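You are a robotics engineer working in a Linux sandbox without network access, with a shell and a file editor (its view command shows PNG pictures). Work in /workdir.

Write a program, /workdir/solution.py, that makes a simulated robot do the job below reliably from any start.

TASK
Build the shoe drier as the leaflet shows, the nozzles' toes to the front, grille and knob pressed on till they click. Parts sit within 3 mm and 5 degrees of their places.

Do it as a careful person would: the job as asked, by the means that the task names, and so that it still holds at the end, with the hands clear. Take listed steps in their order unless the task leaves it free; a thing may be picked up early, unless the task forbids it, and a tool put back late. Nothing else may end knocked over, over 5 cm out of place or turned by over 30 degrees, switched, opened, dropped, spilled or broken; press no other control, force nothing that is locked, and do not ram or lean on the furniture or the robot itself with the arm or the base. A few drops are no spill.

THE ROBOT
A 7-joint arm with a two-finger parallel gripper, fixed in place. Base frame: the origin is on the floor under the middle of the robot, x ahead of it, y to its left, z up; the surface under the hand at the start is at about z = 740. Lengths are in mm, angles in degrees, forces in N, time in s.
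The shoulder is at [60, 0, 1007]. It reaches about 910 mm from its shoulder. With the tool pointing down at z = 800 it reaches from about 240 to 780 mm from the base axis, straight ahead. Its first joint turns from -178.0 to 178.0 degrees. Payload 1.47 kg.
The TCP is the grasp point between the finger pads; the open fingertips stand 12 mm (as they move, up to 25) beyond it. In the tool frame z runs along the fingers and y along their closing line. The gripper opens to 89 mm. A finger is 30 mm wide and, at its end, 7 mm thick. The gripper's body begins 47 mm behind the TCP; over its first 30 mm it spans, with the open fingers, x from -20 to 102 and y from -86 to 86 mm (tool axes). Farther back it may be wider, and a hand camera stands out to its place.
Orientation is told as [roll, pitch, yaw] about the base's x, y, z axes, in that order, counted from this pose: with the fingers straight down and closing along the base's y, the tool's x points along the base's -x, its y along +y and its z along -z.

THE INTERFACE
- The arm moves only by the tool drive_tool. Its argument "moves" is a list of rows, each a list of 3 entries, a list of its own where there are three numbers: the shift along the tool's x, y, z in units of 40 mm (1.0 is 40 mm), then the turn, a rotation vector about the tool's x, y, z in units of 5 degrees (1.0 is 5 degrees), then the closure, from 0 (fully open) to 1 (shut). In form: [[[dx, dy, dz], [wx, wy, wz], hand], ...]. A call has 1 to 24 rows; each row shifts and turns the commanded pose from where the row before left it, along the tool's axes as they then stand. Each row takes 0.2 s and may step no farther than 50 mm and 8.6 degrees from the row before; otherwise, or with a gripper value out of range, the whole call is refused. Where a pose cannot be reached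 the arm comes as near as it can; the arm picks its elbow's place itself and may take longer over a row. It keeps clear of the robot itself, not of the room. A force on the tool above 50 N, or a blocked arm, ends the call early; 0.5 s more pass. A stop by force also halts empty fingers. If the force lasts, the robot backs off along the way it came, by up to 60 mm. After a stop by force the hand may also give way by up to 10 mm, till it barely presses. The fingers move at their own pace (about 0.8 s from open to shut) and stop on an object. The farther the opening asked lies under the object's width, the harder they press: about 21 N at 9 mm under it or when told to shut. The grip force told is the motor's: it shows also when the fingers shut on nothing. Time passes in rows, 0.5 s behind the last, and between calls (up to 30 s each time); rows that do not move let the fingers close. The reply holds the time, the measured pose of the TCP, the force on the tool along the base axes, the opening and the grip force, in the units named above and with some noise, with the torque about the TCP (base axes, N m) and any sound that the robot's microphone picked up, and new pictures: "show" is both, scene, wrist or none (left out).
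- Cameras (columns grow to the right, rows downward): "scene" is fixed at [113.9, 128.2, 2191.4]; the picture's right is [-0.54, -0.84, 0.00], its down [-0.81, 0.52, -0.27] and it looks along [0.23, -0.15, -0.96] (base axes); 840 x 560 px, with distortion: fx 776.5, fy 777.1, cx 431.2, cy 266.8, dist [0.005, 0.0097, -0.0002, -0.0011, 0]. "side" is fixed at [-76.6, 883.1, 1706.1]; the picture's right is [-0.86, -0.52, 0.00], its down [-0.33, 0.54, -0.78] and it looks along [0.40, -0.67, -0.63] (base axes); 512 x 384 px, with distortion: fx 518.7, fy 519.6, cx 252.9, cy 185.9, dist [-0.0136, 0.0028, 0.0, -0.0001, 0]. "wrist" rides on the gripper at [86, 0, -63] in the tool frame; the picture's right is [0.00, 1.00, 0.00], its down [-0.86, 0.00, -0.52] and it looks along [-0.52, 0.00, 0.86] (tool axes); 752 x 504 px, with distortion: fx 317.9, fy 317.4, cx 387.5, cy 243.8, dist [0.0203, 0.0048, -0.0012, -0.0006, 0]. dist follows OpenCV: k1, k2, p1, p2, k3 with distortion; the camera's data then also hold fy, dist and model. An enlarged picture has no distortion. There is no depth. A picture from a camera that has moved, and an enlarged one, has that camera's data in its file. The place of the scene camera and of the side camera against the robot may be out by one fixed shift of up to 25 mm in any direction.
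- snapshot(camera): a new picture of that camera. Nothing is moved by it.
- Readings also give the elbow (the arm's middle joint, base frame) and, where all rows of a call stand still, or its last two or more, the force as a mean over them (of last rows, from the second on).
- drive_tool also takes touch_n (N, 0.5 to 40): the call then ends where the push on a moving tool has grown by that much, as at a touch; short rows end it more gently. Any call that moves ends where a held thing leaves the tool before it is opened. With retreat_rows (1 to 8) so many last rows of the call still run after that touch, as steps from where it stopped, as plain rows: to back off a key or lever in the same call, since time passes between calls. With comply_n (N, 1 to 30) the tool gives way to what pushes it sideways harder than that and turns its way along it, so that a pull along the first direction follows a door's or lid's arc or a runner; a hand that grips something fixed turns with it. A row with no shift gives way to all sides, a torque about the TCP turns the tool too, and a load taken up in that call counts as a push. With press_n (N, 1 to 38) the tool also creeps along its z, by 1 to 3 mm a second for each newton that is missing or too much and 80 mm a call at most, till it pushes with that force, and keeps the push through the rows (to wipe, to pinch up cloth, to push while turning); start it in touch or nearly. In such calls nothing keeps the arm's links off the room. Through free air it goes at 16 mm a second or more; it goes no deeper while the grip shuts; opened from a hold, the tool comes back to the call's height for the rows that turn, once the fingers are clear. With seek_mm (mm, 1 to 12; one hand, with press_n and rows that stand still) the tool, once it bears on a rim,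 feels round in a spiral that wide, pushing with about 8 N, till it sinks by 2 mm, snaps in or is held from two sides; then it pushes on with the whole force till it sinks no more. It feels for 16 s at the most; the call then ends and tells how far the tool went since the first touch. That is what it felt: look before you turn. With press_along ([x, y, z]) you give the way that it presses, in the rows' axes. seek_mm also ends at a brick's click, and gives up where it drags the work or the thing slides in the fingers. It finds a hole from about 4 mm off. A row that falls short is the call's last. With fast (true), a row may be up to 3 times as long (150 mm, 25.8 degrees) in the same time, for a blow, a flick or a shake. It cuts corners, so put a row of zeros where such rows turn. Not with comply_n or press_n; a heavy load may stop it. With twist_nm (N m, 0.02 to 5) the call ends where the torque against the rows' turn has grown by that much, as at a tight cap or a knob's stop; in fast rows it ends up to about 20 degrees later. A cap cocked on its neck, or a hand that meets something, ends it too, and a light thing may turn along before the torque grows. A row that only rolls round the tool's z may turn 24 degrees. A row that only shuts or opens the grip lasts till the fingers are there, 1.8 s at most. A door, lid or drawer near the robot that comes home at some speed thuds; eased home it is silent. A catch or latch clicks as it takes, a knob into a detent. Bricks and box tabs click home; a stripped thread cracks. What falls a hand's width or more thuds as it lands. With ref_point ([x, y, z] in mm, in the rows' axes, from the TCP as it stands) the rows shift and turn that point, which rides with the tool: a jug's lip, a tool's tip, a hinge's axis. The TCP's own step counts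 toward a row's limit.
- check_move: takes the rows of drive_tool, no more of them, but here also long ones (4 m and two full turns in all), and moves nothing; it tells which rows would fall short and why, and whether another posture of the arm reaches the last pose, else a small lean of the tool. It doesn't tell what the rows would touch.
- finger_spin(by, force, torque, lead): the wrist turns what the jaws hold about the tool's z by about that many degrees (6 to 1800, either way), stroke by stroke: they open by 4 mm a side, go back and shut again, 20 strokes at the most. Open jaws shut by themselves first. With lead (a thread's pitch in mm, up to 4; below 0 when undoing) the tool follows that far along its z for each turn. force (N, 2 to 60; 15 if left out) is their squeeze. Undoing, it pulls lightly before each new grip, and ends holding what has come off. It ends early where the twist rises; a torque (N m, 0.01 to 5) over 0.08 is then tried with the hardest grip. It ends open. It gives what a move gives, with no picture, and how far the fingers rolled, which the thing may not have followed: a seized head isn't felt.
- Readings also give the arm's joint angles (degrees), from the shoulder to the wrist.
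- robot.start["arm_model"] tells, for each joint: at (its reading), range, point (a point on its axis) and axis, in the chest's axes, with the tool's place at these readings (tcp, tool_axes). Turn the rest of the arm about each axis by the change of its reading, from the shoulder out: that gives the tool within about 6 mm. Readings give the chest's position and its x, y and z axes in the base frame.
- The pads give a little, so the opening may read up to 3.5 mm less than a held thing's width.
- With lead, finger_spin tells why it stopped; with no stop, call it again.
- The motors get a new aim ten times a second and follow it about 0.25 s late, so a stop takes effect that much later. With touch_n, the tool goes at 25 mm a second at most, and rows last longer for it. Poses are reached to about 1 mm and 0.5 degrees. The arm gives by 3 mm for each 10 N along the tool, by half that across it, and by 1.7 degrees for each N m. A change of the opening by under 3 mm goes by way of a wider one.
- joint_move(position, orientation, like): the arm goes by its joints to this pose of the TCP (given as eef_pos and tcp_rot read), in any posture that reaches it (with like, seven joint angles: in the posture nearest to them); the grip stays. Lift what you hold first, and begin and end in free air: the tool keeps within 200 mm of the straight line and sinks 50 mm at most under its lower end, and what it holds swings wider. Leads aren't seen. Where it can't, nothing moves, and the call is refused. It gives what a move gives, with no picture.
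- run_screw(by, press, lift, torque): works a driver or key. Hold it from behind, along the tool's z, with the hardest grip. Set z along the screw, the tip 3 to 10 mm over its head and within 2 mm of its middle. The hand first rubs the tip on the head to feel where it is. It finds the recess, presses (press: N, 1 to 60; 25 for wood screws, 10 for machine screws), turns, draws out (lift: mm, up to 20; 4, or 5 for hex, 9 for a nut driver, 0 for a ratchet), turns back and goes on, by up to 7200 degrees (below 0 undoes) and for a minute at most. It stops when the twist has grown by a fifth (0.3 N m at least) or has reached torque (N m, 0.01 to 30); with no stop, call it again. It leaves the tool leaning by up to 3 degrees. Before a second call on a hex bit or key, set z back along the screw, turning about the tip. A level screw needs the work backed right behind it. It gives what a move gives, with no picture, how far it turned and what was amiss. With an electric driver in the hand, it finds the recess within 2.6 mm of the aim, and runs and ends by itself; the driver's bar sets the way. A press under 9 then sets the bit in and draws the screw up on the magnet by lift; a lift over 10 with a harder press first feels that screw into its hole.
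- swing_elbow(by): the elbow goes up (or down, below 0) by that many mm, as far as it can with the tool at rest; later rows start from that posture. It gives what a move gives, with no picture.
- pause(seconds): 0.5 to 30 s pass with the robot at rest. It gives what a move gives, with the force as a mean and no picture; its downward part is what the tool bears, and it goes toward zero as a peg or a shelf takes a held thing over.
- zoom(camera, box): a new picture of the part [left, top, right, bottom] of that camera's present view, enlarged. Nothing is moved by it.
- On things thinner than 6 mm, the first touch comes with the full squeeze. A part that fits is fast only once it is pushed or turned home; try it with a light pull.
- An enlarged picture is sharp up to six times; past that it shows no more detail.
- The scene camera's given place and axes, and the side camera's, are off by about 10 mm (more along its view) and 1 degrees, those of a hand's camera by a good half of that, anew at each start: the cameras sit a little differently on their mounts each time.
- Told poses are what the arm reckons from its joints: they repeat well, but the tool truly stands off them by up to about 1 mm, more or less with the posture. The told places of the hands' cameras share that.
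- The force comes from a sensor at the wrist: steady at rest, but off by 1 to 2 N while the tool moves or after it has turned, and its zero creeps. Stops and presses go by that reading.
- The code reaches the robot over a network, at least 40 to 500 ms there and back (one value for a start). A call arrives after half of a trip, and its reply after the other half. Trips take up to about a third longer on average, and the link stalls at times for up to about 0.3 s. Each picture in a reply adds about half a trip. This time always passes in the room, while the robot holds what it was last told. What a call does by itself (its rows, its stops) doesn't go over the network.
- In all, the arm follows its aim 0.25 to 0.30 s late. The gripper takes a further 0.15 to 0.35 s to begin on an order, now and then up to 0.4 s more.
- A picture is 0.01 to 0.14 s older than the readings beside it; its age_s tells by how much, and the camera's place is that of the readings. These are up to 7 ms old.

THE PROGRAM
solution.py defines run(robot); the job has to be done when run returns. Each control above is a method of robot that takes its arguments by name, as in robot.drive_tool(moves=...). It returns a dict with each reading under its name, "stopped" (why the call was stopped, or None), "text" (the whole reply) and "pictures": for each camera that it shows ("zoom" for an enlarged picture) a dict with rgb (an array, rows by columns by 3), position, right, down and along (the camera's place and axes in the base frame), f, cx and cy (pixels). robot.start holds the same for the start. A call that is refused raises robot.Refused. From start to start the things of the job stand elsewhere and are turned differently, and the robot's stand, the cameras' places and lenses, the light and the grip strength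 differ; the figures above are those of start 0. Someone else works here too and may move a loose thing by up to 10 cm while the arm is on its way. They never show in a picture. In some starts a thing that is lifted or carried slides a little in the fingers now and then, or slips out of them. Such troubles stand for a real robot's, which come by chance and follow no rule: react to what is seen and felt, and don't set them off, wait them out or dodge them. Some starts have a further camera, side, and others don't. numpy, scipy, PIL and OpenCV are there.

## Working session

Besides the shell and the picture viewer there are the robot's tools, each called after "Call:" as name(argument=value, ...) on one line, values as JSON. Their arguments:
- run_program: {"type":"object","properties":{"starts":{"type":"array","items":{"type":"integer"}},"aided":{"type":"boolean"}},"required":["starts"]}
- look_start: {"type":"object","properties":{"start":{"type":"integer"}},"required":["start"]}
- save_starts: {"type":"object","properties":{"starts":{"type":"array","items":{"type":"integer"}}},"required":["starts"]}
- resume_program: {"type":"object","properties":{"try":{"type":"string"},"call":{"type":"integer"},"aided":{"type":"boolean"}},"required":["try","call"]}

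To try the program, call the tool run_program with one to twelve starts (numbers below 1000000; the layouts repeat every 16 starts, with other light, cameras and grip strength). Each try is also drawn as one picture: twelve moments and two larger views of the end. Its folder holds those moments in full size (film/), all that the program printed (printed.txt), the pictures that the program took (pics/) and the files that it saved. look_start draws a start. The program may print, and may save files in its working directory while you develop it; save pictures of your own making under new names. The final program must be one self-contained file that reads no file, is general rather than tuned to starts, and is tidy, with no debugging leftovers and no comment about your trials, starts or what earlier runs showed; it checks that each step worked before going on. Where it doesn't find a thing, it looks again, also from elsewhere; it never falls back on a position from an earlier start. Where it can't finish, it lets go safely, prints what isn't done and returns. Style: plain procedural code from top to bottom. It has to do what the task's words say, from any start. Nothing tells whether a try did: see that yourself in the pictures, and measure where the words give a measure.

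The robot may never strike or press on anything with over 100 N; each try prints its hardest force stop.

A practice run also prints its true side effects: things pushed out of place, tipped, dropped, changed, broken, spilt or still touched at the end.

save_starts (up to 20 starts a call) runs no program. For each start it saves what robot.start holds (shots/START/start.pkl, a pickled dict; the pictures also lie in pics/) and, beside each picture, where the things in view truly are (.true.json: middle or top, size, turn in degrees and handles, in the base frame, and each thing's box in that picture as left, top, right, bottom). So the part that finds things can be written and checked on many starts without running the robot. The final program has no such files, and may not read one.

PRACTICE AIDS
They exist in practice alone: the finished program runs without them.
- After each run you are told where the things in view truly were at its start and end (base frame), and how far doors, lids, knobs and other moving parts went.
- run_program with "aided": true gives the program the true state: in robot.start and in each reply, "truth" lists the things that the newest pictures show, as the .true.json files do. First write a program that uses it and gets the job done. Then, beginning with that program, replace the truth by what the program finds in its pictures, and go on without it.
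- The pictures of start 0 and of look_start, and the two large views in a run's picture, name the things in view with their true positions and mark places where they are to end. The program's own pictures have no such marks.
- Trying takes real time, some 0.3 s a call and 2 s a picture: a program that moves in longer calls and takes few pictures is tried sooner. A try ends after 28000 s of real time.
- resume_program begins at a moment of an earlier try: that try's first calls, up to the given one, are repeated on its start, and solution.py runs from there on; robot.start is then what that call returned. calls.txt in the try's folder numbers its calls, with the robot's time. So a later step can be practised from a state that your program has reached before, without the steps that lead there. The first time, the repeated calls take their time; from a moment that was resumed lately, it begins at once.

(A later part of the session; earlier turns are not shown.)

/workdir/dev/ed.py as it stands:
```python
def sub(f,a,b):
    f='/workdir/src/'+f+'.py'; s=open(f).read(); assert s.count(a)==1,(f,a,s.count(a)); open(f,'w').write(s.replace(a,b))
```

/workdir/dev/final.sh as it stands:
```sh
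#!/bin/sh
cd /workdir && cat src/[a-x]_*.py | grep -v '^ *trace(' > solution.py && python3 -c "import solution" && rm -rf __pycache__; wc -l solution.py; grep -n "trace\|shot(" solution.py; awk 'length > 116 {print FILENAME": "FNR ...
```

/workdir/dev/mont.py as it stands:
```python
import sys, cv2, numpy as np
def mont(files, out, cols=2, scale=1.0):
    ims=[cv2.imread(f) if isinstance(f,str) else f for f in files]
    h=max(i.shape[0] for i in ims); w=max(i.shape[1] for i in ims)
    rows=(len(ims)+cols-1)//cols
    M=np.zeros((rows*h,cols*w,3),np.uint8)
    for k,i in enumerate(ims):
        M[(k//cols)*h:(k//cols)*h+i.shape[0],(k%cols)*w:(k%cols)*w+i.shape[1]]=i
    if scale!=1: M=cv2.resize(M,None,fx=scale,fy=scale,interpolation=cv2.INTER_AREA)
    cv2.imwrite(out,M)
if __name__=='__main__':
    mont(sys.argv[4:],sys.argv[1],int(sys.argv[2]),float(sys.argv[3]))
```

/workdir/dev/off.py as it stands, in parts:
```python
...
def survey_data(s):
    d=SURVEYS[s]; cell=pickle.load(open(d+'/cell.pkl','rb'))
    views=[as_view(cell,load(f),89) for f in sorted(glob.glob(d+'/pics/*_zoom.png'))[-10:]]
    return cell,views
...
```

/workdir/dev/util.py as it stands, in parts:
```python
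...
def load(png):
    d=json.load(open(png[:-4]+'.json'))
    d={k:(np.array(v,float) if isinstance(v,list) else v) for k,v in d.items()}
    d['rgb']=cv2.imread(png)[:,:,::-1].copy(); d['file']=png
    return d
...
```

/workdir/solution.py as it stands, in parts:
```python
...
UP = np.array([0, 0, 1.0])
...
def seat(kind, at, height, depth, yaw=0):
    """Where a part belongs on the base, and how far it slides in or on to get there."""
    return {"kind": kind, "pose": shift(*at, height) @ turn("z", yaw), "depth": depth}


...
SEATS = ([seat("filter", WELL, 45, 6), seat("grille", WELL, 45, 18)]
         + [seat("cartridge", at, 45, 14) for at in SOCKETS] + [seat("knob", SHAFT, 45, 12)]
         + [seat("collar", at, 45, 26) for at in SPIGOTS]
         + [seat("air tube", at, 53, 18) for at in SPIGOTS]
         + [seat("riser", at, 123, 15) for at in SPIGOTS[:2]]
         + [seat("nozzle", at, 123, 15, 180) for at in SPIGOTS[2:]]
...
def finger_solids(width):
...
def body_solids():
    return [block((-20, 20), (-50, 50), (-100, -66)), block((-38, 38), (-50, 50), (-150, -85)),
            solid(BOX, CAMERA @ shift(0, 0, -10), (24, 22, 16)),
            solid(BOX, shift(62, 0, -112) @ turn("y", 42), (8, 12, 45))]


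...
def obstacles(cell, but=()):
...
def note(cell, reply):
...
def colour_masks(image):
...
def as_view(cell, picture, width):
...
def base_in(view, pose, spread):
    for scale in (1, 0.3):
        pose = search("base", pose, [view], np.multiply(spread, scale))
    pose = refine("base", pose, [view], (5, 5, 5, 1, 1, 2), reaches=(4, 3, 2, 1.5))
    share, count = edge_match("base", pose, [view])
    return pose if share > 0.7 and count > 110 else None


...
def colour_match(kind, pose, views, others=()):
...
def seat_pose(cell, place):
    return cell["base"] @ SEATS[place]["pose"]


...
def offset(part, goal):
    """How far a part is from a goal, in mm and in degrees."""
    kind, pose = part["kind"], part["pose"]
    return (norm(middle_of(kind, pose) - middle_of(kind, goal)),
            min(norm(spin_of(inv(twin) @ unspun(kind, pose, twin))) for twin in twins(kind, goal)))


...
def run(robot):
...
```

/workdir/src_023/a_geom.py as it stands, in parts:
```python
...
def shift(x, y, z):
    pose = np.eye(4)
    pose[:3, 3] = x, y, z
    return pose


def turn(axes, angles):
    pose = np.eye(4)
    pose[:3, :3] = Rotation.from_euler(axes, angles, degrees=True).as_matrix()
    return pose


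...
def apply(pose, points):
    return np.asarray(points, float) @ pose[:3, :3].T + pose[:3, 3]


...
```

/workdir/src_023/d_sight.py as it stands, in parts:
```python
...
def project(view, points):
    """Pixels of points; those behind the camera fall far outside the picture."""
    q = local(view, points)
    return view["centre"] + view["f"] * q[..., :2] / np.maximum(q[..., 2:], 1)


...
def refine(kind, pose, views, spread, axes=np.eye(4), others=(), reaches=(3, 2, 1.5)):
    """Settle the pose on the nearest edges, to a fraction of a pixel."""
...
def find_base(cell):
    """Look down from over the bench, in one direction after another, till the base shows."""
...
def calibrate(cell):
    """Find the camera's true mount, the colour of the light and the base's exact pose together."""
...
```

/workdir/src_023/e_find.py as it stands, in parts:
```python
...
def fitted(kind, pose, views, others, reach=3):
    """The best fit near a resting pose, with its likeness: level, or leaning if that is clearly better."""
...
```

```bash
cd /workdir/dev && python - <<'E'
from ed import sub
sub('a_geom','''Lengths are in mm, angles''','''The hand camera finds the drier's base, is calibrated on it, and then finds the loose parts by fitting
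their shapes to its pictures. For each seat in turn a part is measured from close by, taken, measured again
in the fingers, lowered until it bears, and checked in its seat. A part that can't go there in one move is
set down on the mat on the way; one that has been moved or has slipped out is looked for again.

Lengths are in mm, angles''')
sub('b_model','''def finger_solids(width):
''','''def finger_solids(width):
    """The two fingers in the tool's frame, five solids each, the pad first."""
''')
sub('b_model','''def body_solids():
''','''def body_solids():
    """The gripper's body, the camera and its bracket."""
''')
sub('c_arm','''def obstacles(cell, but=()):
''','''def obstacles(cell, but=()):
    """The solids of all that is on the bench, but for the held part and those named."""
''')
sub('c_arm','''def note(cell, reply):
''','''def note(cell, reply):
    """Take in a reply: the tool's pose and what was heard."""
''')
sub('d_sight','''def colour_masks(image):
''','''def colour_masks(image):
    """For each kind of thing, the pixels that have its colour."""
''')
sub('d_sight','''def as_view(cell, picture, width):
''','''def as_view(cell, picture, width):
    """A picture made ready for fitting: its camera, its edges, its colours and what the hand hides."""
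''')
sub('d_sight','''def base_in(view, pose, spread):
''','''def base_in(view, pose, spread):
    """The base's exact pose near a rough one, or None if the view doesn't bear it out."""
''')
sub('d_sight','''np.roll(holes, -offset.astype(int), (0, 1)) for offset in offsets)''','''np.roll(holes, -cells.astype(int), (0, 1)) for cells in offsets)''')
sub('e_find','''def colour_match(kind, pose, views, others=()):
''','''def colour_match(kind, pose, views, others=()):
    """The share of a part at this pose that has the right colour in the views."""
''')
sub('g_act','''    seat, goal = SEATS[place], seat_pose(cell, place)
    if seat["kind"] in ("riser", "nozzle"):
        mouth = goal[:3, 3] + seat["depth"] * UP
''','''    goal = seat_pose(cell, place)
    if SEATS[place]["kind"] in ("riser", "nozzle"):
        mouth = goal[:3, 3] + SEATS[place]["depth"] * UP
''')
sub('g_act','''def run(robot):
''','''def run(robot):
    """Build the drier, take the hand clear and say what is left undone."""
''')
E
cd ..; sh dev/final.sh; python dev/lint.py; sed -n '/^def right_way_round/,/^# ------/p;/^# -* the job/,$p' solution.py; md5sum solution.py
```

```text
1724 solution.py
unused top: ['run']
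no doc: ['circle', 'line']
def right_way_round(cell, part):
    """Look at an end of a part for its marks. If they belie the part's pose, it is upended and False is given."""
    kind, believed, others = part["kind"], part["pose"], obstacles(cell, [part])
    if kind not in MARK_SHARES:
        return True
    marks = np.concatenate(MARKS[kind])
    marks = marks[marks[:, 0, 2] == marks[0, 0, 2]]
    for marked, plain in itertools.permutations([believed, upended(kind, believed)]):
        end = apply(marked, marks[:, 0].mean(0))
        outward = unit(end - middle_of(kind, marked))
        for view in look(cell, end, end + 280 * unit(outward + UP), 50) if outward[2] > -0.3 else []:
            (score, seen), (other_score, _) = (fitted(kind, pose, [view], others, 2) for pose in (marked, plain))
            _, pixels, normals = in_sight(apply(seen, marks), view, view["fingers"] + others)
            if (max(score, other_score) > 0.5 and len(pixels) > len(marks) / 2
                    and angle_between(view["pose"][:3, 3] - end, outward) < 62):
                share = (edge_gaps(view, pixels, normals) < 0.8 * pixels_per_mm(view, end)).mean()
                part["pose"] = marked if share > MARK_SHARES[kind] else plain
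                return part["pose"] is believed
    return True


# ---------------------------------------------------------------- taking a part
# ---------------------------------------------------------------- the job

def new_cell(robot):
    """All that is known of the robot and the bench. The base's pose is added once it has been found."""
    chest = shift(*robot.start["chest position"])
    chest[:3, :3] = Rotation.from_matrix(np.transpose(robot.start["chest axes"])).as_matrix()
    cell = {
        "robot": robot, "arm": robot.start["arm_model"], "chest": chest,
        "width": FULL_WIDTH,        # the opening that the fingers were last told
        "bias": np.zeros(3),        # added to the tool's readings
        "mount": np.eye(4),         # the hand camera's true pose against its told one
        "white": np.ones(3),        # the colour of the light
        "leaflet": shift(150, 0, -10) @ turn("y", -58),     # kept clear of until it has been measured
        "parts": [],                # each with its kind, its pose and the number of its seat, once it is in one
        "held": None,               # the part in the hand; "grip" is its pose there and "span" its width
        "failed": [],               # tool poses of grasps that came to nothing
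        "clicked": False,
    }
    note(cell, robot.start)
    return cell


def advance(cell, place, looked_round):
    """Make one move toward filling a seat. True if the move came off."""
    kind, goal = SEATS[place]["kind"], seat_pose(cell, place)
    loose = [part for part in cell["parts"] if part["kind"] == kind and part["place"] is None]
    way = best_plan(cell, loose, goal)
    if way is None:
        for part in loose:
            forget(cell, part)
        look_round(cell, (loose[0]["pose"] if loose else goal)[:3, 3])
        return False
    part = way["part"]
    middle, cell["width"] = middle_of(part["kind"], part["pose"]), FULL_WIDTH
    if not right_way_round(cell, part):
        return True
    views = look(cell, middle, middle + 320 * UP)
    done = (looked_round or review(cell, views)) and pick(cell, way, views) and see_grip(cell)
    if done:
        done = put_down(cell, way["stations"]) if way["stations"] else fit_on(cell, place)
    if not done:
        free_hand(cell)
        look_round(cell, np.append(cell["tool"][:2, 3], cell["base"][2, 3]))
    return done


def inspect(cell):
    """Look at the drier from three sides for parts that have left it, and for nozzles that sit awry."""
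    set_width(cell, FULL_WIDTH)
    views = views_round(cell, apply(cell["base"], (0, 0, 110)), 170, 300, 190)
    for part in cell["parts"]:
        kind, others = part["kind"], obstacles(cell, [part])
        if part["place"] is None:
            continue
        goal = seat_pose(cell, part["place"])
        if edge_match(kind, goal, views, others)[1] > 45:
            score, part["pose"] = fitted(kind, goal, views, others, 1.5)
            gap, angle = offset(part, goal)
            if score < 0.3:
                forget(cell, part)
            elif kind == "nozzle" and (gap > 3 or angle > 4.5):
                part["place"] = None


def build(cell):
    """Fill the seats in the leaflet's order, for as long as that gets on."""
    moves, failures = np.zeros((2, len(SEATS)))
    survey(cell)
    done = True
    while empty_seats(cell):
        place = empty_seats(cell)[0]
        if moves[place] > 14 or failures[place] > 7:
            return
        moves[place] += 1
        done = advance(cell, place, looked_round=not done)
        failures[place] += not done
        if not empty_seats(cell) or not done and failures[place] == 3:
            inspect(cell)


def run(robot):
    """Build the drier, take the hand clear and say what is left undone."""
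    cell = new_cell(robot)
    if not any(find_base(cell) and calibrate(cell) for _ in range(2)):
        print("Not done: the drier's base was not found, so nothing is built.")
        return
    try:
        build(cell)
    except robot.Refused as refusal:
        print("The robot refused a move:", refusal)
        free_hand(cell)
    drive(cell, [raised(cell, cell["tool"], cell["base"][2, 3] + 330)[0]])
    left = [SEATS[place]["kind"] for place in empty_seats(cell)]
    print("Not done, still to be fitted: " + ", ".join(left) if left else "The shoe drier is built.")
46646355b4df6093f20c65395f9307d3  solution.py
```

Call:
run_program(starts=[1000,1001,1002,1003,1004,1005,1006,1007,1008,1009,1010,1011])

```text
start 1000: the program ran to its end; ended at 894 s after 600 calls; force stops 0; side effects: none; picture: runs/024_start1000/film.png
truly, at the start (base frame, mm): drip collar middle [397.0, 494.0, 748.0], turned 75.0 degrees; air tube middle [470.0, 414.0, 792.0], turned 1.0 degrees; nozzle middle [400.0, -175.0, 784.0], turned -90.0 degrees; drip collar middle [370.0, 381.0, 758.0], turned -57.0 degrees; air tube middle [634.0, 251.0, 792.0], turned -83.0 degrees; nozzle middle [400.0, -285.0, 784.0], turned -90.0 degrees; drip collar middle [499.0, 499.0, 748.0], turned 61.0 degrees; air tube middle [652.0, 375.0, 792.0], turned 158.0 degrees; riser tube middle [516.0, -341.0, 782.0], turned -154.0 degrees; nozzle middle [515.0, -175.0, 784.0], turned -90.0 degrees; drip collar middle [612.0, 492.0, 748.0], turned -118.0 degrees; air tube middle [657.0, 305.0, 792.0], turned 85.0 degrees; riser tube middle [624.0, -272.0, 782.0], turned 9.0 degrees; nozzle middle [515.0, -285.0, 784.0], turned -90.0 degrees; charcoal cartridge middle [338.0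, -235.0, 772.0], turned -91.0 degrees; charcoal cartridge middle [429.0, -118.0, 772.0], turned 33.0 degrees
truly, at the end (base frame, mm): drip collar middle [598.0, -60.0, 803.0], turned 39.0 degrees; air tube middle [597.0, 160.0, 845.0], turned -29.0 degrees; nozzle middle [497.0, -60.0, 906.0], turned -91.0 degrees; drip collar middle [598.0, 160.0, 803.0], turned -102.0 degrees; air tube middle [508.0, -60.0, 845.0], turned -113.0 degrees; nozzle middle [587.0, -60.0, 956.0], turned -88.0 degrees; drip collar middle [508.0, 160.0, 803.0], turned 31.0 degrees; air tube middle [598.0, -60.0, 845.0], turned 113.0 degrees; riser tube middle [598.0, -60.0, 905.0], turned -78.0 degrees; nozzle middle [496.0, 160.0, 906.0], turned -90.0 degrees; drip collar middle [508.0, -60.0, 803.0], turned 92.0 degrees; air tube middle [507.0, 160.0, 845.0], turned 55.0 degrees; riser tube middle [597.0, 160.0, 905.0], turned 54.0 degrees; nozzle middle [585.0, 160.0, 956.0], turned -91.0 degrees; charcoal cartridge middle [517.0, 96.0, 817.0], turned -1.0 degrees; charcoal cartridge middle [516.0, 4.0, 817.0], turned -12.0 degrees
The shoe drier is built.

start 1001: the program ran to its end; ended at 797 s after 579 calls; force stops 0; side effects: none; picture: runs/024_start1001/film.png
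truly, at the start (base frame, mm): drip collar middle [377.0, 360.0, 758.0], turned -90.0 degrees; air tube middle [632.0, 192.0, 792.0], turned 63.0 degrees; nozzle middle [400.0, -225.0, 784.0], turned -90.0 degrees; drip collar middle [377.0, 272.0, 758.0], turned -90.0 degrees; air tube middle [408.0, 428.0, 782.0], turned -106.0 degrees; nozzle middle [400.0, -335.0, 784.0], turned -90.0 degrees; drip collar middle [673.0, 266.0, 758.0], turned 49.0 degrees; air tube middle [591.0, 271.0, 792.0], turned -103.0 degrees; riser tube middle [519.0, -408.0, 782.0], turned 151.0 degrees; nozzle middle [515.0, -225.0, 784.0], turned -90.0 degrees; drip collar middle [498.0, 261.0, 758.0], turned 153.0 degrees; air tube middle [616.0, 390.0, 792.0], turned -108.0 degrees; riser tube middle [587.0, -212.0, 782.0], turned 164.0 degrees; nozzle middle [515.0, -335.0, 784.0], turned -90.0 degrees; charcoal cartridge middle [521.0, 186.0, 772.0], turned 104.0 degrees; charcoal cartridge middle [633.0, -267.0, 772.0], turned -119.0 degrees
truly, at the end (base frame, mm): drip collar middle [507.0, -111.0, 803.0], turned -180.0 degrees; air tube middle [596.0, -110.0, 845.0], turned 33.0 degrees; nozzle middle [495.0, -111.0, 906.0], turned -89.0 degrees; drip collar middle [597.0, -111.0, 803.0], turned -150.0 degrees; air tube middle [506.0, -110.0, 845.0], turned -165.0 degrees; nozzle middle [585.0, -110.0, 956.0], turned -90.0 degrees; drip collar middle [597.0, 110.0, 803.0], turned 40.0 degrees; air tube middle [597.0, 110.0, 845.0], turned -118.0 degrees; riser tube middle [596.0, 109.0, 905.0], turned -149.0 degrees; nozzle middle [496.0, 110.0, 906.0], turned -90.0 degrees; drip collar middle [506.0, 110.0, 803.0], turned 167.0 degrees; air tube middle [507.0, 110.0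, 845.0], turned -122.0 degrees; riser tube middle [596.0, -110.0, 905.0], turned 164.0 degrees; nozzle middle [585.0, 109.0, 956.0], turned -89.0 degrees; charcoal cartridge middle [516.0, -46.0, 817.0], turned 13.0 degrees; charcoal cartridge middle [515.0, 45.0, 817.0], turned -89.0 degrees
The shoe drier is built.

start 1002: the program ran to its end; ended at 933 s after 607 calls; force stops 0; side effects: none; picture: runs/024_start1002/film.png
truly, at the start (base frame, mm): drip collar middle [642.0, 318.0, 758.0], turned -172.0 degrees; air tube middle [379.0, 373.0, 792.0], turned -72.0 degrees; nozzle middle [400.0, -225.0, 784.0], turned -90.0 degrees; drip collar middle [339.0, 282.0, 758.0], turned -69.0 degrees; air tube middle [720.0, 246.0, 782.0], turned 178.0 degrees; nozzle middle [400.0, -335.0, 784.0], turned -90.0 degrees; drip collar middle [401.0, 444.0, 748.0], turned 27.0 degrees; air tube middle [330.0, -7.0, 792.0], turned -178.0 degrees; riser tube middle [460.0, -475.0, 758.0], turned 173.0 degrees; nozzle middle [515.0, -225.0, 784.0], turned -90.0 degrees; drip collar middle [545.0, 254.0, 758.0], turned -114.0 degrees; air tube middle [629.0, 186.0, 792.0], turned -111.0 degrees; riser tube middle [670.0, -383.0, 782.0], turned 159.0 degrees; nozzle middle [515.0, -335.0, 784.0], turned -90.0 degrees; charcoal cartridge middle [309.0, -88.0, 762.0], turned 34.0 degrees; charcoal cartridge middle [442.0, -275.0, 772.0], turned 104.0 degrees
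truly, at the end (base frame, mm): drip collar middle [597.0, 111.0, 803.0], turned -157.0 degrees; air tube middle [508.0, 110.0, 845.0], turned -102.0 degrees; nozzle middle [496.0, -110.0, 906.0], turned -90.0 degrees; drip collar middle [507.0, 111.0, 803.0], turned -39.0 degrees; air tube middle [507.0, -109.0, 845.0], turned 73.0 degrees; nozzle middle [586.0, -110.0, 956.0], turned -89.0 degrees; drip collar middle [508.0, -110.0, 803.0], turned -19.0 degrees; air tube middle [597.0, 111.0, 845.0], turned -162.0 degrees; riser tube middle [597.0, -110.0, 905.0], turned -48.0 degrees; nozzle middle [496.0, 110.0, 906.0], turned -91.0 degrees; drip collar middle [598.0, -109.0, 803.0], turned 171.0 degrees; air tube middle [597.0, -110.0, 845.0], turned -141.0 degrees; riser tube middle [597.0, 111.0, 905.0], turned -155.0 degrees; nozzle middle [585.0, 111.0, 956.0], turned -90.0 degrees; charcoal cartridge middle [517.0, 46.0, 817.0], turned 94.0 degrees; charcoal cartridge middle [516.0, -46.0, 817.0], turned 148.0 degrees
The shoe drier is built.

start 1003: the program ran to its end; ended at 894 s after 628 calls; force stops 0; side effects: none; picture: runs/024_start1003/film.png
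truly, at the start (base frame, mm): drip collar middle [448.0, 487.0, 748.0], turned -22.0 degrees; air tube middle [438.0, 344.0, 792.0], turned -174.0 degrees; nozzle middle [400.0, -175.0, 784.0], turned -90.0 degrees; drip collar middle [353.0, 384.0, 758.0], turned -54.0 degrees; air tube middle [359.0, 530.0, 757.0], turned 176.0 degrees; nozzle middle [400.0, -285.0, 784.0], turned -90.0 degrees; drip collar middle [351.0, 241.0, 758.0], turned -102.0 degrees; air tube middle [554.0, 339.0, 792.0], turned -180.0 degrees; riser tube middle [399.0, -100.0, 782.0], turned -159.0 degrees; nozzle middle [498.0, -180.0, 783.0], turned 129.0 degrees; drip collar middle [623.0, 390.0, 758.0], turned -158.0 degrees; air tube middle [545.0, 522.0, 758.0], turned 177.0 degrees; riser tube middle [660.0, -334.0, 782.0], turned 145.0 degrees; nozzle middle [515.0, -285.0, 784.0], turned -90.0 degrees; charcoal cartridge middle [315.0, -18.0, 762.0], turned -49.0 degrees; charcoal cartridge middle [711.0, -201.0, 762.0], turned 86.0 degrees
truly, at the end (base frame, mm): drip collar middle [508.0, -59.0, 803.0], turned -67.0 degrees; air tube middle [507.0, 161.0, 845.0], turned 155.0 degrees; nozzle middle [495.0, 160.0, 906.0], turned -89.0 degrees; drip collar middle [598.0, -59.0, 803.0], turned -99.0 degrees; air tube middle [597.0, 161.0, 845.0], turned -178.0 degrees; nozzle middle [586.0, 160.0, 956.0], turned -88.0 degrees; drip collar middle [508.0, 161.0, 803.0], turned -57.0 degrees; air tube middle [507.0, -60.0, 845.0], turned 150.0 degrees; riser tube middle [596.0, -60.0, 905.0], turned -143.0 degrees; nozzle middle [584.0, -59.0, 956.0], turned -91.0 degrees; drip collar middle [598.0, 160.0, 803.0], turned -173.0 degrees; air tube middle [597.0, -60.0,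 845.0], turned 134.0 degrees; riser tube middle [597.0, 161.0, 905.0], turned -170.0 degrees; nozzle middle [496.0, -60.0, 906.0], turned -90.0 degrees; charcoal cartridge middle [516.0, 4.0, 817.0], turned -49.0 degrees; charcoal cartridge middle [516.0, 96.0, 817.0], turned 116.0 degrees
The shoe drier is built.

start 1004: the program ran to its end; ended at 1101 s after 726 calls; force stops 0; side effects: none; picture: runs/024_start1004/film.png
truly, at the start (base frame, mm): drip collar middle [512.0, 496.0, 748.0], turned -98.0 degrees; air tube middle [652.0, 445.0, 792.0], turned 83.0 degrees; nozzle middle [400.0, -175.0, 784.0], turned -90.0 degrees; drip collar middle [351.0, 269.0, 758.0], turned -144.0 degrees; air tube middle [666.0, 360.0, 792.0], turned -131.0 degrees; nozzle middle [400.0, -285.0, 784.0], turned -90.0 degrees; drip collar middle [368.0, 430.0, 758.0], turned -152.0 degrees; air tube middle [636.0, 274.0, 792.0], turned -19.0 degrees; riser tube middle [539.0, -354.0, 782.0], turned 36.0 degrees; nozzle middle [515.0, -175.0, 784.0], turned -90.0 degrees; drip collar middle [465.0, 290.0, 758.0], turned 24.0 degrees; air tube middle [583.0, 425.0, 792.0], turned 138.0 degrees; riser tube middle [745.0, -265.0, 758.0], turned 90.0 degrees; nozzle middle [515.0, -285.0, 784.0], turned -90.0 degrees; charcoal cartridge middle [341.0, -112.0, 772.0], turned -13.0 degrees; charcoal cartridge middle [399.0, -20.0, 772.0], turned 15.0 degrees
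truly, at the end (base frame, mm): drip collar middle [508.0, -61.0, 803.0], turned 108.0 degrees; air tube middle [507.0, -60.0, 845.0], turned 38.0 degrees; nozzle middle [495.0, -60.0, 906.0], turned -90.0 degrees; drip collar middle [597.0, 160.0, 803.0], turned -173.0 degrees; air tube middle [507.0, 159.0, 845.0], turned -146.0 degrees; nozzle middle [584.0, -60.0, 956.0], turned -89.0 degrees; drip collar middle [597.0, -60.0, 803.0], turned 132.0 degrees; air tube middle [597.0, 161.0, 845.0], turned -33.0 degrees; riser tube middle [597.0, 160.0, 905.0], turned 81.0 degrees; nozzle middle [496.0, 160.0, 906.0], turned -90.0 degrees; drip collar middle [508.0, 161.0, 803.0], turned 54.0 degrees; air tube middle [596.0, -60.0, 845.0], turned 92.0 degrees; riser tube middle [596.0, -59.0, 905.0], turned 36.0 degrees; nozzle middle [586.0, 161.0, 956.0], turned -90.0 degrees; charcoal cartridge middle [516.0, 4.0, 817.0], turned 1.0 degrees; charcoal cartridge middle [515.0, 96.0, 817.0], turned 30.0 degrees
The shoe drier is built.

start 1005: the program ran to its end; ended at 953 s after 571 calls; force stops 0; side effects: none; picture: runs/024_start1005/film.png
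truly, at the start (base frame, mm): drip collar middle [340.0, 422.0, 758.0], turned -8.0 degrees; air tube middle [420.0, 509.0, 782.0], turned 31.0 degrees; nozzle middle [400.0, -175.0, 784.0], turned -90.0 degrees; drip collar middle [377.0, 322.0, 758.0], turned -90.0 degrees; air tube middle [467.0, 439.0, 792.0], turned 171.0 degrees; nozzle middle [400.0, -285.0, 784.0], turned -90.0 degrees; drip collar middle [472.0, 355.0, 758.0], turned 132.0 degrees; air tube middle [610.0, 428.0, 792.0], turned 176.0 degrees; riser tube middle [512.0, -357.0, 782.0], turned 102.0 degrees; nozzle middle [515.0, -175.0, 784.0], turned -90.0 degrees; drip collar middle [683.0, 359.0, 756.0], turned 35.0 degrees; air tube middle [547.0, 258.0, 792.0], turned 165.0 degrees; riser tube middle [410.0, -68.0, 782.0], turned -160.0 degrees; nozzle middle [515.0, -285.0, 784.0], turned -90.0 degrees; charcoal cartridge middle [315.0, -206.0, 762.0], turned -159.0 degrees; charcoal cartridge middle [458.0, -221.0, 772.0], turned -85.0 degrees
truly, at the end (base frame, mm): drip collar middle [508.0, 160.0, 803.0], turned -38.0 degrees; air tube middle [507.0, 160.0, 845.0], turned -14.0 degrees; nozzle middle [496.0, -61.0, 906.0], turned -90.0 degrees; drip collar middle [597.0, 160.0, 803.0], turned -120.0 degrees; air tube middle [597.0, -60.0, 845.0], turned 125.0 degrees; nozzle middle [586.0, -60.0, 956.0], turned -89.0 degrees; drip collar middle [598.0, -60.0, 803.0], turned 71.0 degrees; air tube middle [508.0, -61.0, 845.0], turned 131.0 degrees; riser tube middle [597.0, 159.0, 905.0], turned 163.0 degrees; nozzle middle [495.0, 160.0, 906.0], turned -90.0 degrees; drip collar middle [507.0, -60.0, 803.0], turned 64.0 degrees; air tube middle [597.0, 159.0, 845.0], turned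 149.0 degrees; riser tube middle [598.0, -60.0, 905.0], turned -115.0 degrees; nozzle middle [585.0, 159.0, 956.0], turned -89.0 degrees; charcoal cartridge middle [517.0, 96.0, 817.0], turned -129.0 degrees; charcoal cartridge middle [515.0, 4.0, 817.0], turned -115.0 degrees
The shoe drier is built.

start 1006: the program ran to its end; ended at 858 s after 602 calls; force stops 0; side effects: none; picture: runs/024_start1006/film.png
truly, at the start (base frame, mm): drip collar middle [393.0, 365.0, 757.0], turned 176.0 degrees; air tube middle [628.0, 221.0, 792.0], turned 179.0 degrees; nozzle middle [400.0, -275.0, 784.0], turned -90.0 degrees; drip collar middle [322.0, 240.0, 757.0], turned -20.0 degrees; air tube middle [525.0, 224.0, 792.0], turned 119.0 degrees; nozzle middle [400.0, -385.0, 784.0], turned -90.0 degrees; drip collar middle [643.0, 332.0, 758.0], turned -115.0 degrees; air tube middle [521.0, 405.0, 757.0], turned 0.0 degrees; riser tube middle [641.0, -423.0, 782.0], turned -8.0 degrees; nozzle middle [515.0, -275.0, 784.0], turned -90.0 degrees; drip collar middle [607.0, 148.0, 758.0], turned 109.0 degrees; air tube middle [328.0, 102.0, 792.0], turned 84.0 degrees; riser tube middle [707.0, -350.0, 772.0], turned -114.0 degrees; nozzle middle [515.0, -385.0, 784.0], turned -90.0 degrees; charcoal cartridge middle [443.0, 151.0, 772.0], turned -76.0 degrees; charcoal cartridge middle [430.0, -332.0, 772.0], turned -162.0 degrees
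truly, at the end (base frame, mm): drip collar middle [598.0, -160.0, 803.0], turned 82.0 degrees; air tube middle [507.0, -159.0, 845.0], turned 150.0 degrees; nozzle middle [495.0, -159.0, 906.0], turned -91.0 degrees; drip collar middle [508.0, 60.0, 803.0], turned 44.0 degrees; air tube middle [596.0, -159.0, 845.0], turned 75.0 degrees; nozzle middle [585.0, -160.0, 956.0], turned -90.0 degrees; drip collar middle [598.0, 60.0, 803.0], turned -130.0 degrees; air tube middle [598.0, 60.0, 845.0], turned -105.0 degrees; riser tube middle [596.0, -159.0, 905.0], turned 7.0 degrees; nozzle middle [496.0, 61.0, 906.0], turned -90.0 degrees; drip collar middle [506.0, -160.0, 803.0], turned -17.0 degrees; air tube middle [508.0, 61.0, 845.0], turned 84.0 degrees; riser tube middle [598.0, 61.0, 905.0], turned -84.0 degrees; nozzle middle [586.0, 61.0, 956.0], turned -91.0 degrees; charcoal cartridge middle [516.0, -3.0, 817.0], turned -91.0 degrees; charcoal cartridge middle [515.0, -96.0, 817.0], turned -87.0 degrees
The shoe drier is built.

start 1007: the program ran to its end; ended at 913 s after 571 calls; force stops 0; side effects: none; picture: runs/024_start1007/film.png
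truly, at the start (base frame, mm): drip collar middle [432.0, 444.0, 758.0], turned 24.0 degrees; air tube middle [716.0, 510.0, 757.0], turned -4.0 degrees; nozzle middle [450.0, -175.0, 784.0], turned -90.0 degrees; drip collar middle [624.0, 376.0, 758.0], turned -2.0 degrees; air tube middle [555.0, 307.0, 792.0], turned -171.0 degrees; nozzle middle [450.0, -285.0, 784.0], turned -90.0 degrees; drip collar middle [745.0, 321.0, 754.0], turned 84.0 degrees; air tube middle [461.0, 338.0, 792.0], turned 96.0 degrees; riser tube middle [707.0, -197.0, 782.0], turned -119.0 degrees; nozzle middle [565.0, -175.0, 784.0], turned -90.0 degrees; drip collar middle [526.0, 415.0, 758.0], turned 18.0 degrees; air tube middle [633.0, 307.0, 792.0], turned 116.0 degrees; riser tube middle [703.0, -264.0, 782.0], turned 125.0 degrees; nozzle middle [565.0, -285.0, 784.0], turned -90.0 degrees; charcoal cartridge middle [383.0, -291.0, 772.0], turned 44.0 degrees; charcoal cartridge middle [407.0, -129.0, 772.0], turned -9.0 degrees
truly, at the end (base frame, mm): drip collar middle [647.0, -59.0, 803.0], turned -69.0 degrees; air tube middle [647.0, 160.0, 845.0], turned -44.0 degrees; nozzle middle [545.0, -59.0, 906.0], turned -90.0 degrees; drip collar middle [557.0, 161.0, 803.0], turned -106.0 degrees; air tube middle [557.0, 161.0, 845.0], turned 174.0 degrees; nozzle middle [635.0, -61.0, 956.0], turned -90.0 degrees; drip collar middle [557.0, -59.0, 803.0], turned 129.0 degrees; air tube middle [557.0, -59.0, 845.0], turned 50.0 degrees; riser tube middle [647.0, -60.0, 905.0], turned -104.0 degrees; nozzle middle [546.0, 161.0, 906.0], turned -91.0 degrees; drip collar middle [647.0, 161.0, 803.0], turned 18.0 degrees; air tube middle [647.0, -60.0, 845.0], turned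 86.0 degrees; riser tube middle [647.0, 161.0, 905.0], turned -160.0 degrees; nozzle middle [636.0, 161.0, 956.0], turned -91.0 degrees; charcoal cartridge middle [566.0, 4.0, 817.0], turned 43.0 degrees; charcoal cartridge middle [566.0, 96.0, 817.0], turned 67.0 degrees
The shoe drier is built.

start 1008: the program ran to its end; ended at 826 s after 582 calls; force stops 0; side effects: none; picture: runs/024_start1008/film.png
truly, at the start (base frame, mm): drip collar middle [733.0, 285.0, 756.0], turned 9.0 degrees; air tube middle [575.0, 411.0, 757.0], turned -1.0 degrees; nozzle middle [450.0, -275.0, 784.0], turned -90.0 degrees; drip collar middle [418.0, 317.0, 758.0], turned -79.0 degrees; air tube middle [505.0, 394.0, 782.0], turned -96.0 degrees; nozzle middle [450.0, -385.0, 784.0], turned -90.0 degrees; drip collar middle [666.0, 383.0, 753.0], turned -148.0 degrees; air tube middle [602.0, 203.0, 792.0], turned 100.0 degrees; riser tube middle [710.0, -290.0, 782.0], turned -137.0 degrees; nozzle middle [565.0, -275.0, 784.0], turned -90.0 degrees; drip collar middle [522.0, 177.0, 758.0], turned -14.0 degrees; air tube middle [417.0, 244.0, 792.0], turned 149.0 degrees; riser tube middle [440.0, -483.0, 772.0], turned 128.0 degrees; nozzle middle [565.0, -385.0, 784.0], turned -90.0 degrees; charcoal cartridge middle [358.0, -288.0, 762.0], turned -28.0 degrees; charcoal cartridge middle [456.0, -102.0, 772.0], turned 51.0 degrees
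truly, at the end (base frame, mm): drip collar middle [557.0, 60.0, 803.0], turned -15.0 degrees; air tube middle [647.0, 60.0, 845.0], turned -104.0 degrees; nozzle middle [545.0, -162.0, 906.0], turned -88.0 degrees; drip collar middle [647.0, -160.0, 803.0], turned -179.0 degrees; air tube middle [647.0, -161.0, 845.0], turned -156.0 degrees; nozzle middle [636.0, -161.0, 956.0], turned -91.0 degrees; drip collar middle [557.0, -160.0, 803.0], turned -109.0 degrees; air tube middle [557.0, 60.0, 845.0], turned 84.0 degrees; riser tube middle [647.0, -161.0, 905.0], turned -122.0 degrees; nozzle middle [545.0, 60.0, 906.0], turned -90.0 degrees; drip collar middle [647.0, 59.0, 803.0], turned -90.0 degrees; air tube middle [557.0, -161.0, 845.0], turned 92.0 degrees; riser tube middle [647.0, 59.0, 905.0], turned 165.0 degrees; nozzle middle [635.0, 59.0, 956.0], turned -89.0 degrees; charcoal cartridge middle [567.0, -96.0, 817.0], turned -13.0 degrees; charcoal cartridge middle [566.0, -4.0, 817.0], turned 66.0 degrees
The shoe drier is built.

start 1009: the program ran to its end; ended at 812 s after 574 calls; force stops 0; side effects: none; picture: runs/024_start1009/film.png
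truly, at the start (base frame, mm): drip collar middle [430.0, 537.0, 748.0], turned -139.0 degrees; air tube middle [587.0, 504.0, 792.0], turned 149.0 degrees; nozzle middle [350.0, -125.0, 784.0], turned -90.0 degrees; drip collar middle [298.0, 443.0, 758.0], turned 67.0 degrees; air tube middle [313.0, 371.0, 792.0], turned -3.0 degrees; nozzle middle [350.0, -235.0, 784.0], turned -90.0 degrees; drip collar middle [572.0, 434.0, 758.0], turned -2.0 degrees; air tube middle [406.0, 433.0, 792.0], turned -33.0 degrees; riser tube middle [463.0, -326.0, 772.0], turned -169.0 degrees; nozzle middle [465.0, -125.0, 784.0], turned -90.0 degrees; drip collar middle [646.0, 396.0, 754.0], turned 13.0 degrees; air tube middle [345.0, 531.0, 782.0], turned -103.0 degrees; riser tube middle [589.0, -105.0, 782.0], turned -89.0 degrees; nozzle middle [465.0, -235.0, 784.0], turned -90.0 degrees; charcoal cartridge middle [281.0, -134.0, 772.0], turned -170.0 degrees; charcoal cartridge middle [285.0, -175.0, 772.0], turned 27.0 degrees
truly, at the end (base frame, mm): drip collar middle [457.0, -10.0, 803.0], turned 101.0 degrees; air tube middle [458.0, -10.0, 845.0], turned 119.0 degrees; nozzle middle [445.0, -10.0, 906.0], turned -90.0 degrees; drip collar middle [547.0, 211.0, 803.0], turned -23.0 degrees; air tube middle [548.0, -10.0, 845.0], turned -63.0 degrees; nozzle middle [537.0, -9.0, 956.0], turned -90.0 degrees; drip collar middle [547.0, -10.0, 803.0], turned -137.0 degrees; air tube middle [457.0, 210.0, 845.0], turned -48.0 degrees; riser tube middle [548.0, -10.0, 905.0], turned -124.0 degrees; nozzle middle [445.0, 210.0, 906.0], turned -90.0 degrees; drip collar middle [457.0, 210.0, 803.0], turned -110.0 degrees; air tube middle [548.0, 211.0, 845.0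], turned -133.0 degrees; riser tube middle [547.0, 211.0, 905.0], turned -44.0 degrees; nozzle middle [536.0, 211.0, 956.0], turned -89.0 degrees; charcoal cartridge middle [467.0, 54.0, 817.0], turned -156.0 degrees; charcoal cartridge middle [466.0, 147.0, 817.0], turned 132.0 degrees
The shoe drier is built.

start 1010: the program ran to its end; ended at 1101 s after 695 calls; force stops 0; side effects: none; picture: runs/024_start1010/film.png
truly, at the start (base frame, mm): drip collar middle [474.0, 485.0, 758.0], turned -168.0 degrees; air tube middle [735.0, 315.0, 792.0], turned -158.0 degrees; nozzle middle [479.0, -113.0, 783.0], turned 152.0 degrees; drip collar middle [622.0, 550.0, 748.0], turned -143.0 degrees; air tube middle [552.0, 296.0, 792.0], turned 80.0 degrees; nozzle middle [500.0, -235.0, 784.0], turned -90.0 degrees; drip collar middle [725.0, 480.0, 758.0], turned -115.0 degrees; air tube middle [655.0, 296.0, 792.0], turned -91.0 degrees; riser tube middle [722.0, -149.0, 782.0], turned -21.0 degrees; nozzle middle [572.0, -143.0, 769.0], turned 153.0 degrees; drip collar middle [553.0, 392.0, 758.0], turned 160.0 degrees; air tube middle [429.0, 359.0, 792.0], turned 158.0 degrees; riser tube middle [458.0, -303.0, 782.0], turned -57.0 degrees; nozzle middle [615.0, -235.0, 784.0], turned -90.0 degrees; charcoal cartridge middle [769.0, 89.0, 772.0], turned -95.0 degrees; charcoal cartridge middle [454.0, 0.0, 772.0], turned -33.0 degrees
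truly, at the end (base frame, mm): drip collar middle [696.0, 210.0, 803.0], turned 162.0 degrees; air tube middle [608.0, -10.0, 845.0], turned 172.0 degrees; nozzle middle [686.0, 210.0, 956.0], turned -90.0 degrees; drip collar middle [607.0, 210.0, 803.0], turned 111.0 degrees; air tube middle [698.0, -10.0, 845.0], turned 49.0 degrees; nozzle middle [596.0, -10.0, 906.0], turned -91.0 degrees; drip collar middle [607.0, -9.0, 803.0], turned -10.0 degrees; air tube middle [608.0, 210.0, 845.0], turned -107.0 degrees; riser tube middle [698.0, -10.0, 905.0], turned -59.0 degrees; nozzle middle [686.0, -10.0, 956.0], turned -89.0 degrees; drip collar middle [698.0, -10.0, 803.0], turned 93.0 degrees; air tube middle [698.0, 210.0, 845.0], turned 128.0 degrees; riser tube middle [698.0, 210.0, 905.0], turned -6.0 degrees; nozzle middle [596.0, 210.0, 906.0], turned -90.0 degrees; charcoal cartridge middle [616.0, 54.0, 817.0], turned -95.0 degrees; charcoal cartridge middle [616.0, 147.0, 817.0], turned -18.0 degrees
The shoe drier is built.

start 1011: the program ran to its end; ended at 810 s after 572 calls; force stops 0; side effects: none; picture: runs/024_start1011/film.png
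truly, at the start (base frame, mm): drip collar middle [329.0, 401.0, 758.0], turned -158.0 degrees; air tube middle [372.0, 506.0, 782.0], turned 157.0 degrees; nozzle middle [400.0, -175.0, 784.0], turned -90.0 degrees; drip collar middle [363.0, 319.0, 758.0], turned 169.0 degrees; air tube middle [610.0, 243.0, 792.0], turned -5.0 degrees; nozzle middle [386.0, -269.0, 783.0], turned 117.0 degrees; drip collar middle [420.0, 421.0, 758.0], turned 58.0 degrees; air tube middle [469.0, 497.0, 782.0], turned -122.0 degrees; riser tube middle [612.0, -192.0, 782.0], turned -2.0 degrees; nozzle middle [515.0, -175.0, 784.0], turned -90.0 degrees; drip collar middle [589.0, 500.0, 748.0], turned 171.0 degrees; air tube middle [627.0, 382.0, 792.0], turned -168.0 degrees; riser tube middle [388.0, -430.0, 758.0], turned 176.0 degrees; nozzle middle [515.0, -285.0, 784.0], turned -90.0 degrees; charcoal cartridge middle [532.0, -224.0, 772.0], turned -156.0 degrees; charcoal cartridge middle [336.0, 151.0, 772.0], turned -178.0 degrees
truly, at the end (base frame, mm): drip collar middle [598.0, -60.0, 803.0], turned 157.0 degrees; air tube middle [597.0, 161.0, 845.0], turned 112.0 degrees; nozzle middle [496.0, -61.0, 906.0], turned -90.0 degrees; drip collar middle [597.0, 161.0, 803.0], turned 169.0 degrees; air tube middle [507.0, -60.0, 845.0], turned -35.0 degrees; nozzle middle [587.0, -60.0, 956.0], turned -90.0 degrees; drip collar middle [507.0, 159.0, 803.0], turned 59.0 degrees; air tube middle [508.0, 160.0, 845.0], turned -151.0 degrees; riser tube middle [597.0, 160.0, 905.0], turned 28.0 degrees; nozzle middle [495.0, 160.0, 906.0], turned -91.0 degrees; drip collar middle [507.0, -60.0, 803.0], turned 126.0 degrees; air tube middle [598.0, -61.0, 845.0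], turned 162.0 degrees; riser tube middle [598.0, -61.0, 905.0], turned 79.0 degrees; nozzle middle [585.0, 160.0, 956.0], turned -90.0 degrees; charcoal cartridge middle [516.0, 4.0, 817.0], turned -81.0 degrees; charcoal cartridge middle [517.0, 96.0, 817.0], turned 167.0 degrees
The shoe drier is built.
```

```bash
cd /workdir; cp solution.py dev/final_024.py; ls runs/024_start1004 runs/024_start1004/film; ls runs/024_start1004/pics | head -8; cat runs/024_start1004/pics/010_zoom.json; echo; sed -n 100,110p runs/024_start1004/calls.txt; cat runs/024_start1004/printed.txt; cat dev/util.py
```

```text
runs/024_start1004:
calls.txt
film
film.png
pics
printed.txt
solution.py

runs/024_start1004/film:
00_0s.png
01_36s.png
02_73s.png
03_137s.png
04_193s.png
05_272s.png
06_337s.png
07_464s.png
08_638s.png
09_788s.png
10_952s.png
11_1101s.png
000_scene.json
000_scene.png
000_side.json
000_side.png
000_wrist.json
000_wrist.png
002_zoom.json
002_zoom.png

100 148.1 s joint_move
101 148.9 s drive_tool
102 149.1 s zoom
103 150.4 s drive_tool
104 151.3 s joint_move
105 152.2 s drive_tool
106 152.3 s zoom
107 154.2 s drive_tool
108 157.6 s joint_move
109 158.6 s drive_tool
110 158.8 s zoom
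The shoe drier is built.
import json, glob, pickle, cv2, numpy as np, sys
from scipy.spatial.transform import Rotation as Rot
sys.path.insert(0,'/workdir/dev')
from mont import mont
np.set_printoptions(precision=2, suppress=True, linewidth=160)
def load(png):
    d=json.load(open(png[:-4]+'.json'))
    d={k:(np.array(v,float) if isinstance(v,list) else v) for k,v in d.items()}
    d['rgb']=cv2.imread(png)[:,:,::-1].copy(); d['file']=png
    return d
def proj0(d,P):
    R=np.array([d['right'],d['down'],d['along']])
    q=(P-d['position'])@R.T
    x,y=q[...,0]/q[...,2],q[...,1]/q[...,2]
    if 'dist' in d:
        k1,k2,p1,p2,k3=d['dist']; r=x*x+y*y; g=1+k1*r+k2*r*r
        x,y=x*g+2*p1*x*y+p2*(r+2*x*x),y*g+p1*(r+2*y*y)+2*p2*x*y
    return np.stack([d['cx']+d['f']*x,d['cy']+d.get('fy',d['f'])*y],-1)
# mat middle per layout (dev only), from the nozzle holders
OFF={0:(565,-385),1:(465,-235),2:(615,-235),3:(515,-285),4:(636,92),5:(465,-385),6:(515,-285),7:(615,-285),8:(515,-285),9:(515,-335),10:(515,-335),11:(515,-285),12:(515,-285),13:(515,-285),14:(515,-385),15:(565,-285)}
def frame(s):
    s%=16; a=np.radians(45 if s==4 else 0); R=np.array([[np.cos(a),-np.sin(a),0],[np.sin(a),np.cos(a),0],[0,0,1]])
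    T=np.eye(4); T[:3,:3]=R; T[:3,3]=np.array([*OFF[s],0])+R@[-15,335,0]; return T
def truth(s):
    th={}
    for f in glob.glob(f'/workdir/shots/{s%16}/pics/*.true.json'):
        for t in json.load(open(f))['things']: th[(t['name'],tuple(t['centre']))]=t
    return list(th.values())cat: runs/024_start1004/pics/010_zoom.json: No such file or directory
```

```bash
cd /workdir/dev; cat > v1.py <<'E'
# offline check of a run of the clean file: end poses of grille and knob, and the look-rounds in its calls
from off import *
import off
off.trace=lambda *a:None
crops=[]; ev=[]
for d in sorted(glob.glob(f'/workdir/runs/{sys.argv[1]}_*')):
    Z=sorted(glob.glob(d+'/pics/*_zoom.png'),key=lambda f:int(os.path.basename(f).split('_')[0]))
    cell={'white':np.ones(3),'mount':np.eye(4),'tool':shift(400,0,1000),'parts':[],'held':None,'leaflet':shift(150,0,-10)@turn('y',-58)}
    it=iter(Z); off.take_view=lambda c,*a:as_view(c,load(next(it)),89); off.travel=off.swing_arm=lambda *a:True
    off.postures=lambda *a:[[0]]; off.raised=lambda *a:[0]
    assert find_base(cell) and calibrate(cell)
    cell['parts']=[{'kind':s['kind'],'pose':seat_pose(cell,i),'place':i} for i,s in enumerate(SEATS)]
    views=[as_view(cell,load(f),89) for f in Z[-3:]]; out=[]
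    for i in (1,4):
        p=cell['parts'][i]; g=p['pose']; s,p['pose']=fitted(p['kind'],g,views,obstacles(cell,[p]),1.5)
        p['pose']=refine(p['kind'],p['pose'],views,(2,2,3,3,3,3),others=obstacles(cell,[p]))
        out.append(f"{p['kind']} {s:.2f} {offset(p,g)[0]:.1f}mm {offset(p,g)[1]:.1f}deg dz {(p['pose']-g)[2,3]:.1f}")
    v=views[0]; c=project(v,apply(cell['base'],(0,0,60))).astype(int); im=cv2.copyMakeBorder(cv2.imread(Z[-3]),125,125,125,125,0)[c[1]:c[1]+250,c[0]:c[0]+250].copy()
    cv2.putText(im,d.split('start')[1],(4,18),0,.6,(0,255,255),2); crops.append(im)
    calls=[l.split() for l in open(d+'/calls.txt') if l.split()[0].isdigit()]; zi=[i for i,c in enumerate(calls) if c[-1]=='zoom']
    F=[json.load(open(f[:-4]+'.json'))['f'] for f in Z]; full=[f<min(F)*1.02 for f in F]; assert len(zi)==len(Z)
    runs_=[]; i=17
    while i<len(Z):
        j=i
        while j<len(Z) and full[j]: j+=1
        if j-i>=3:
            runs_.append((calls[zi[i]][0],j-i,''.join(c[-1][0] for c in calls[zi[i-2]:zi[i]+1]))); ev.append((d,Z[i-2:i+3]))
        i=j+1
    print(os.path.basename(d),' | '.join(out),runs_)
cv2.imwrite('o1.png',np.vstack([np.hstack(crops[i:i+6]) for i in range(0,len(crops),6)]))
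rows=[]
for d,fs in ev:
    im=np.hstack([cv2.resize(cv2.imread(f),(300,201),interpolation=cv2.INTER_AREA) for f in fs]); cv2.putText(im,d.split('start')[1]+' '+os.path.basename(fs[0])[:3],(4,18),0,.6,(0,255,255),2); rows.append(im)
if rows: cv2.imwrite('o2.png',np.vstack(rows))
E
OMP_NUM_THREADS=1 python v1.py 024
```

```text
024_start1000 grille 0.91 0.2mm 0.3deg dz -0.2 | knob 0.94 0.6mm 1.4deg dz -0.5 [('255', 4, 'zdjdzddddddddjjdz')]
024_start1001 grille 0.91 0.6mm 0.5deg dz 0.4 | knob 0.90 0.7mm 0.7deg dz 0.2 []
024_start1002 grille 0.93 0.6mm 0.5deg dz 0.2 | knob 0.89 0.4mm 1.5deg dz 0.1 [('151', 3, 'zdjdzdddddddz')]
024_start1003 grille 0.93 0.4mm 0.6deg dz -0.2 | knob 0.94 0.4mm 1.3deg dz -0.3 [('118', 3, 'zdjdzdddddjdz'), ('143', 3, 'zdjdzddjdz')]
024_start1004 grille 0.91 0.2mm 0.7deg dz 0.2 | knob 0.92 0.3mm 0.9deg dz 0.1 [('592', 4, 'zdddddzdjddddjdz'), ('627', 4, 'zdddddzddjjddddddjdz')]
024_start1005 grille 0.85 0.4mm 0.2deg dz 0.3 | knob 0.89 0.4mm 1.5deg dz 0.1 []
024_start1006 grille 0.93 0.4mm 0.7deg dz -0.2 | knob 0.92 0.6mm 1.3deg dz -0.6 [('331', 4, 'zdddddzdjddddjjdz')]
024_start1007 grille 0.92 1.4mm 1.2deg dz 1.3 | knob 0.86 0.2mm 1.9deg dz -0.2 []
024_start1008 grille 0.92 0.9mm 1.1deg dz -0.9 | knob 0.95 0.7mm 3.1deg dz -0.1 []
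024_start1009 grille 0.94 0.4mm 0.6deg dz -0.3 | knob 0.91 0.3mm 3.9deg dz -0.3 []
024_start1010 grille 0.93 0.4mm 0.6deg dz 0.3 | knob 0.93 0.1mm 1.2deg dz -0.1 [('119', 3, 'zdjdzddddddddjjdz'), ('492', 4, 'zdjdzdddddddddjjdz')]
024_start1011 grille 0.92 0.3mm 0.5deg dz -0.2 | knob 0.89 0.3mm 1.6deg dz -0.2 []
```

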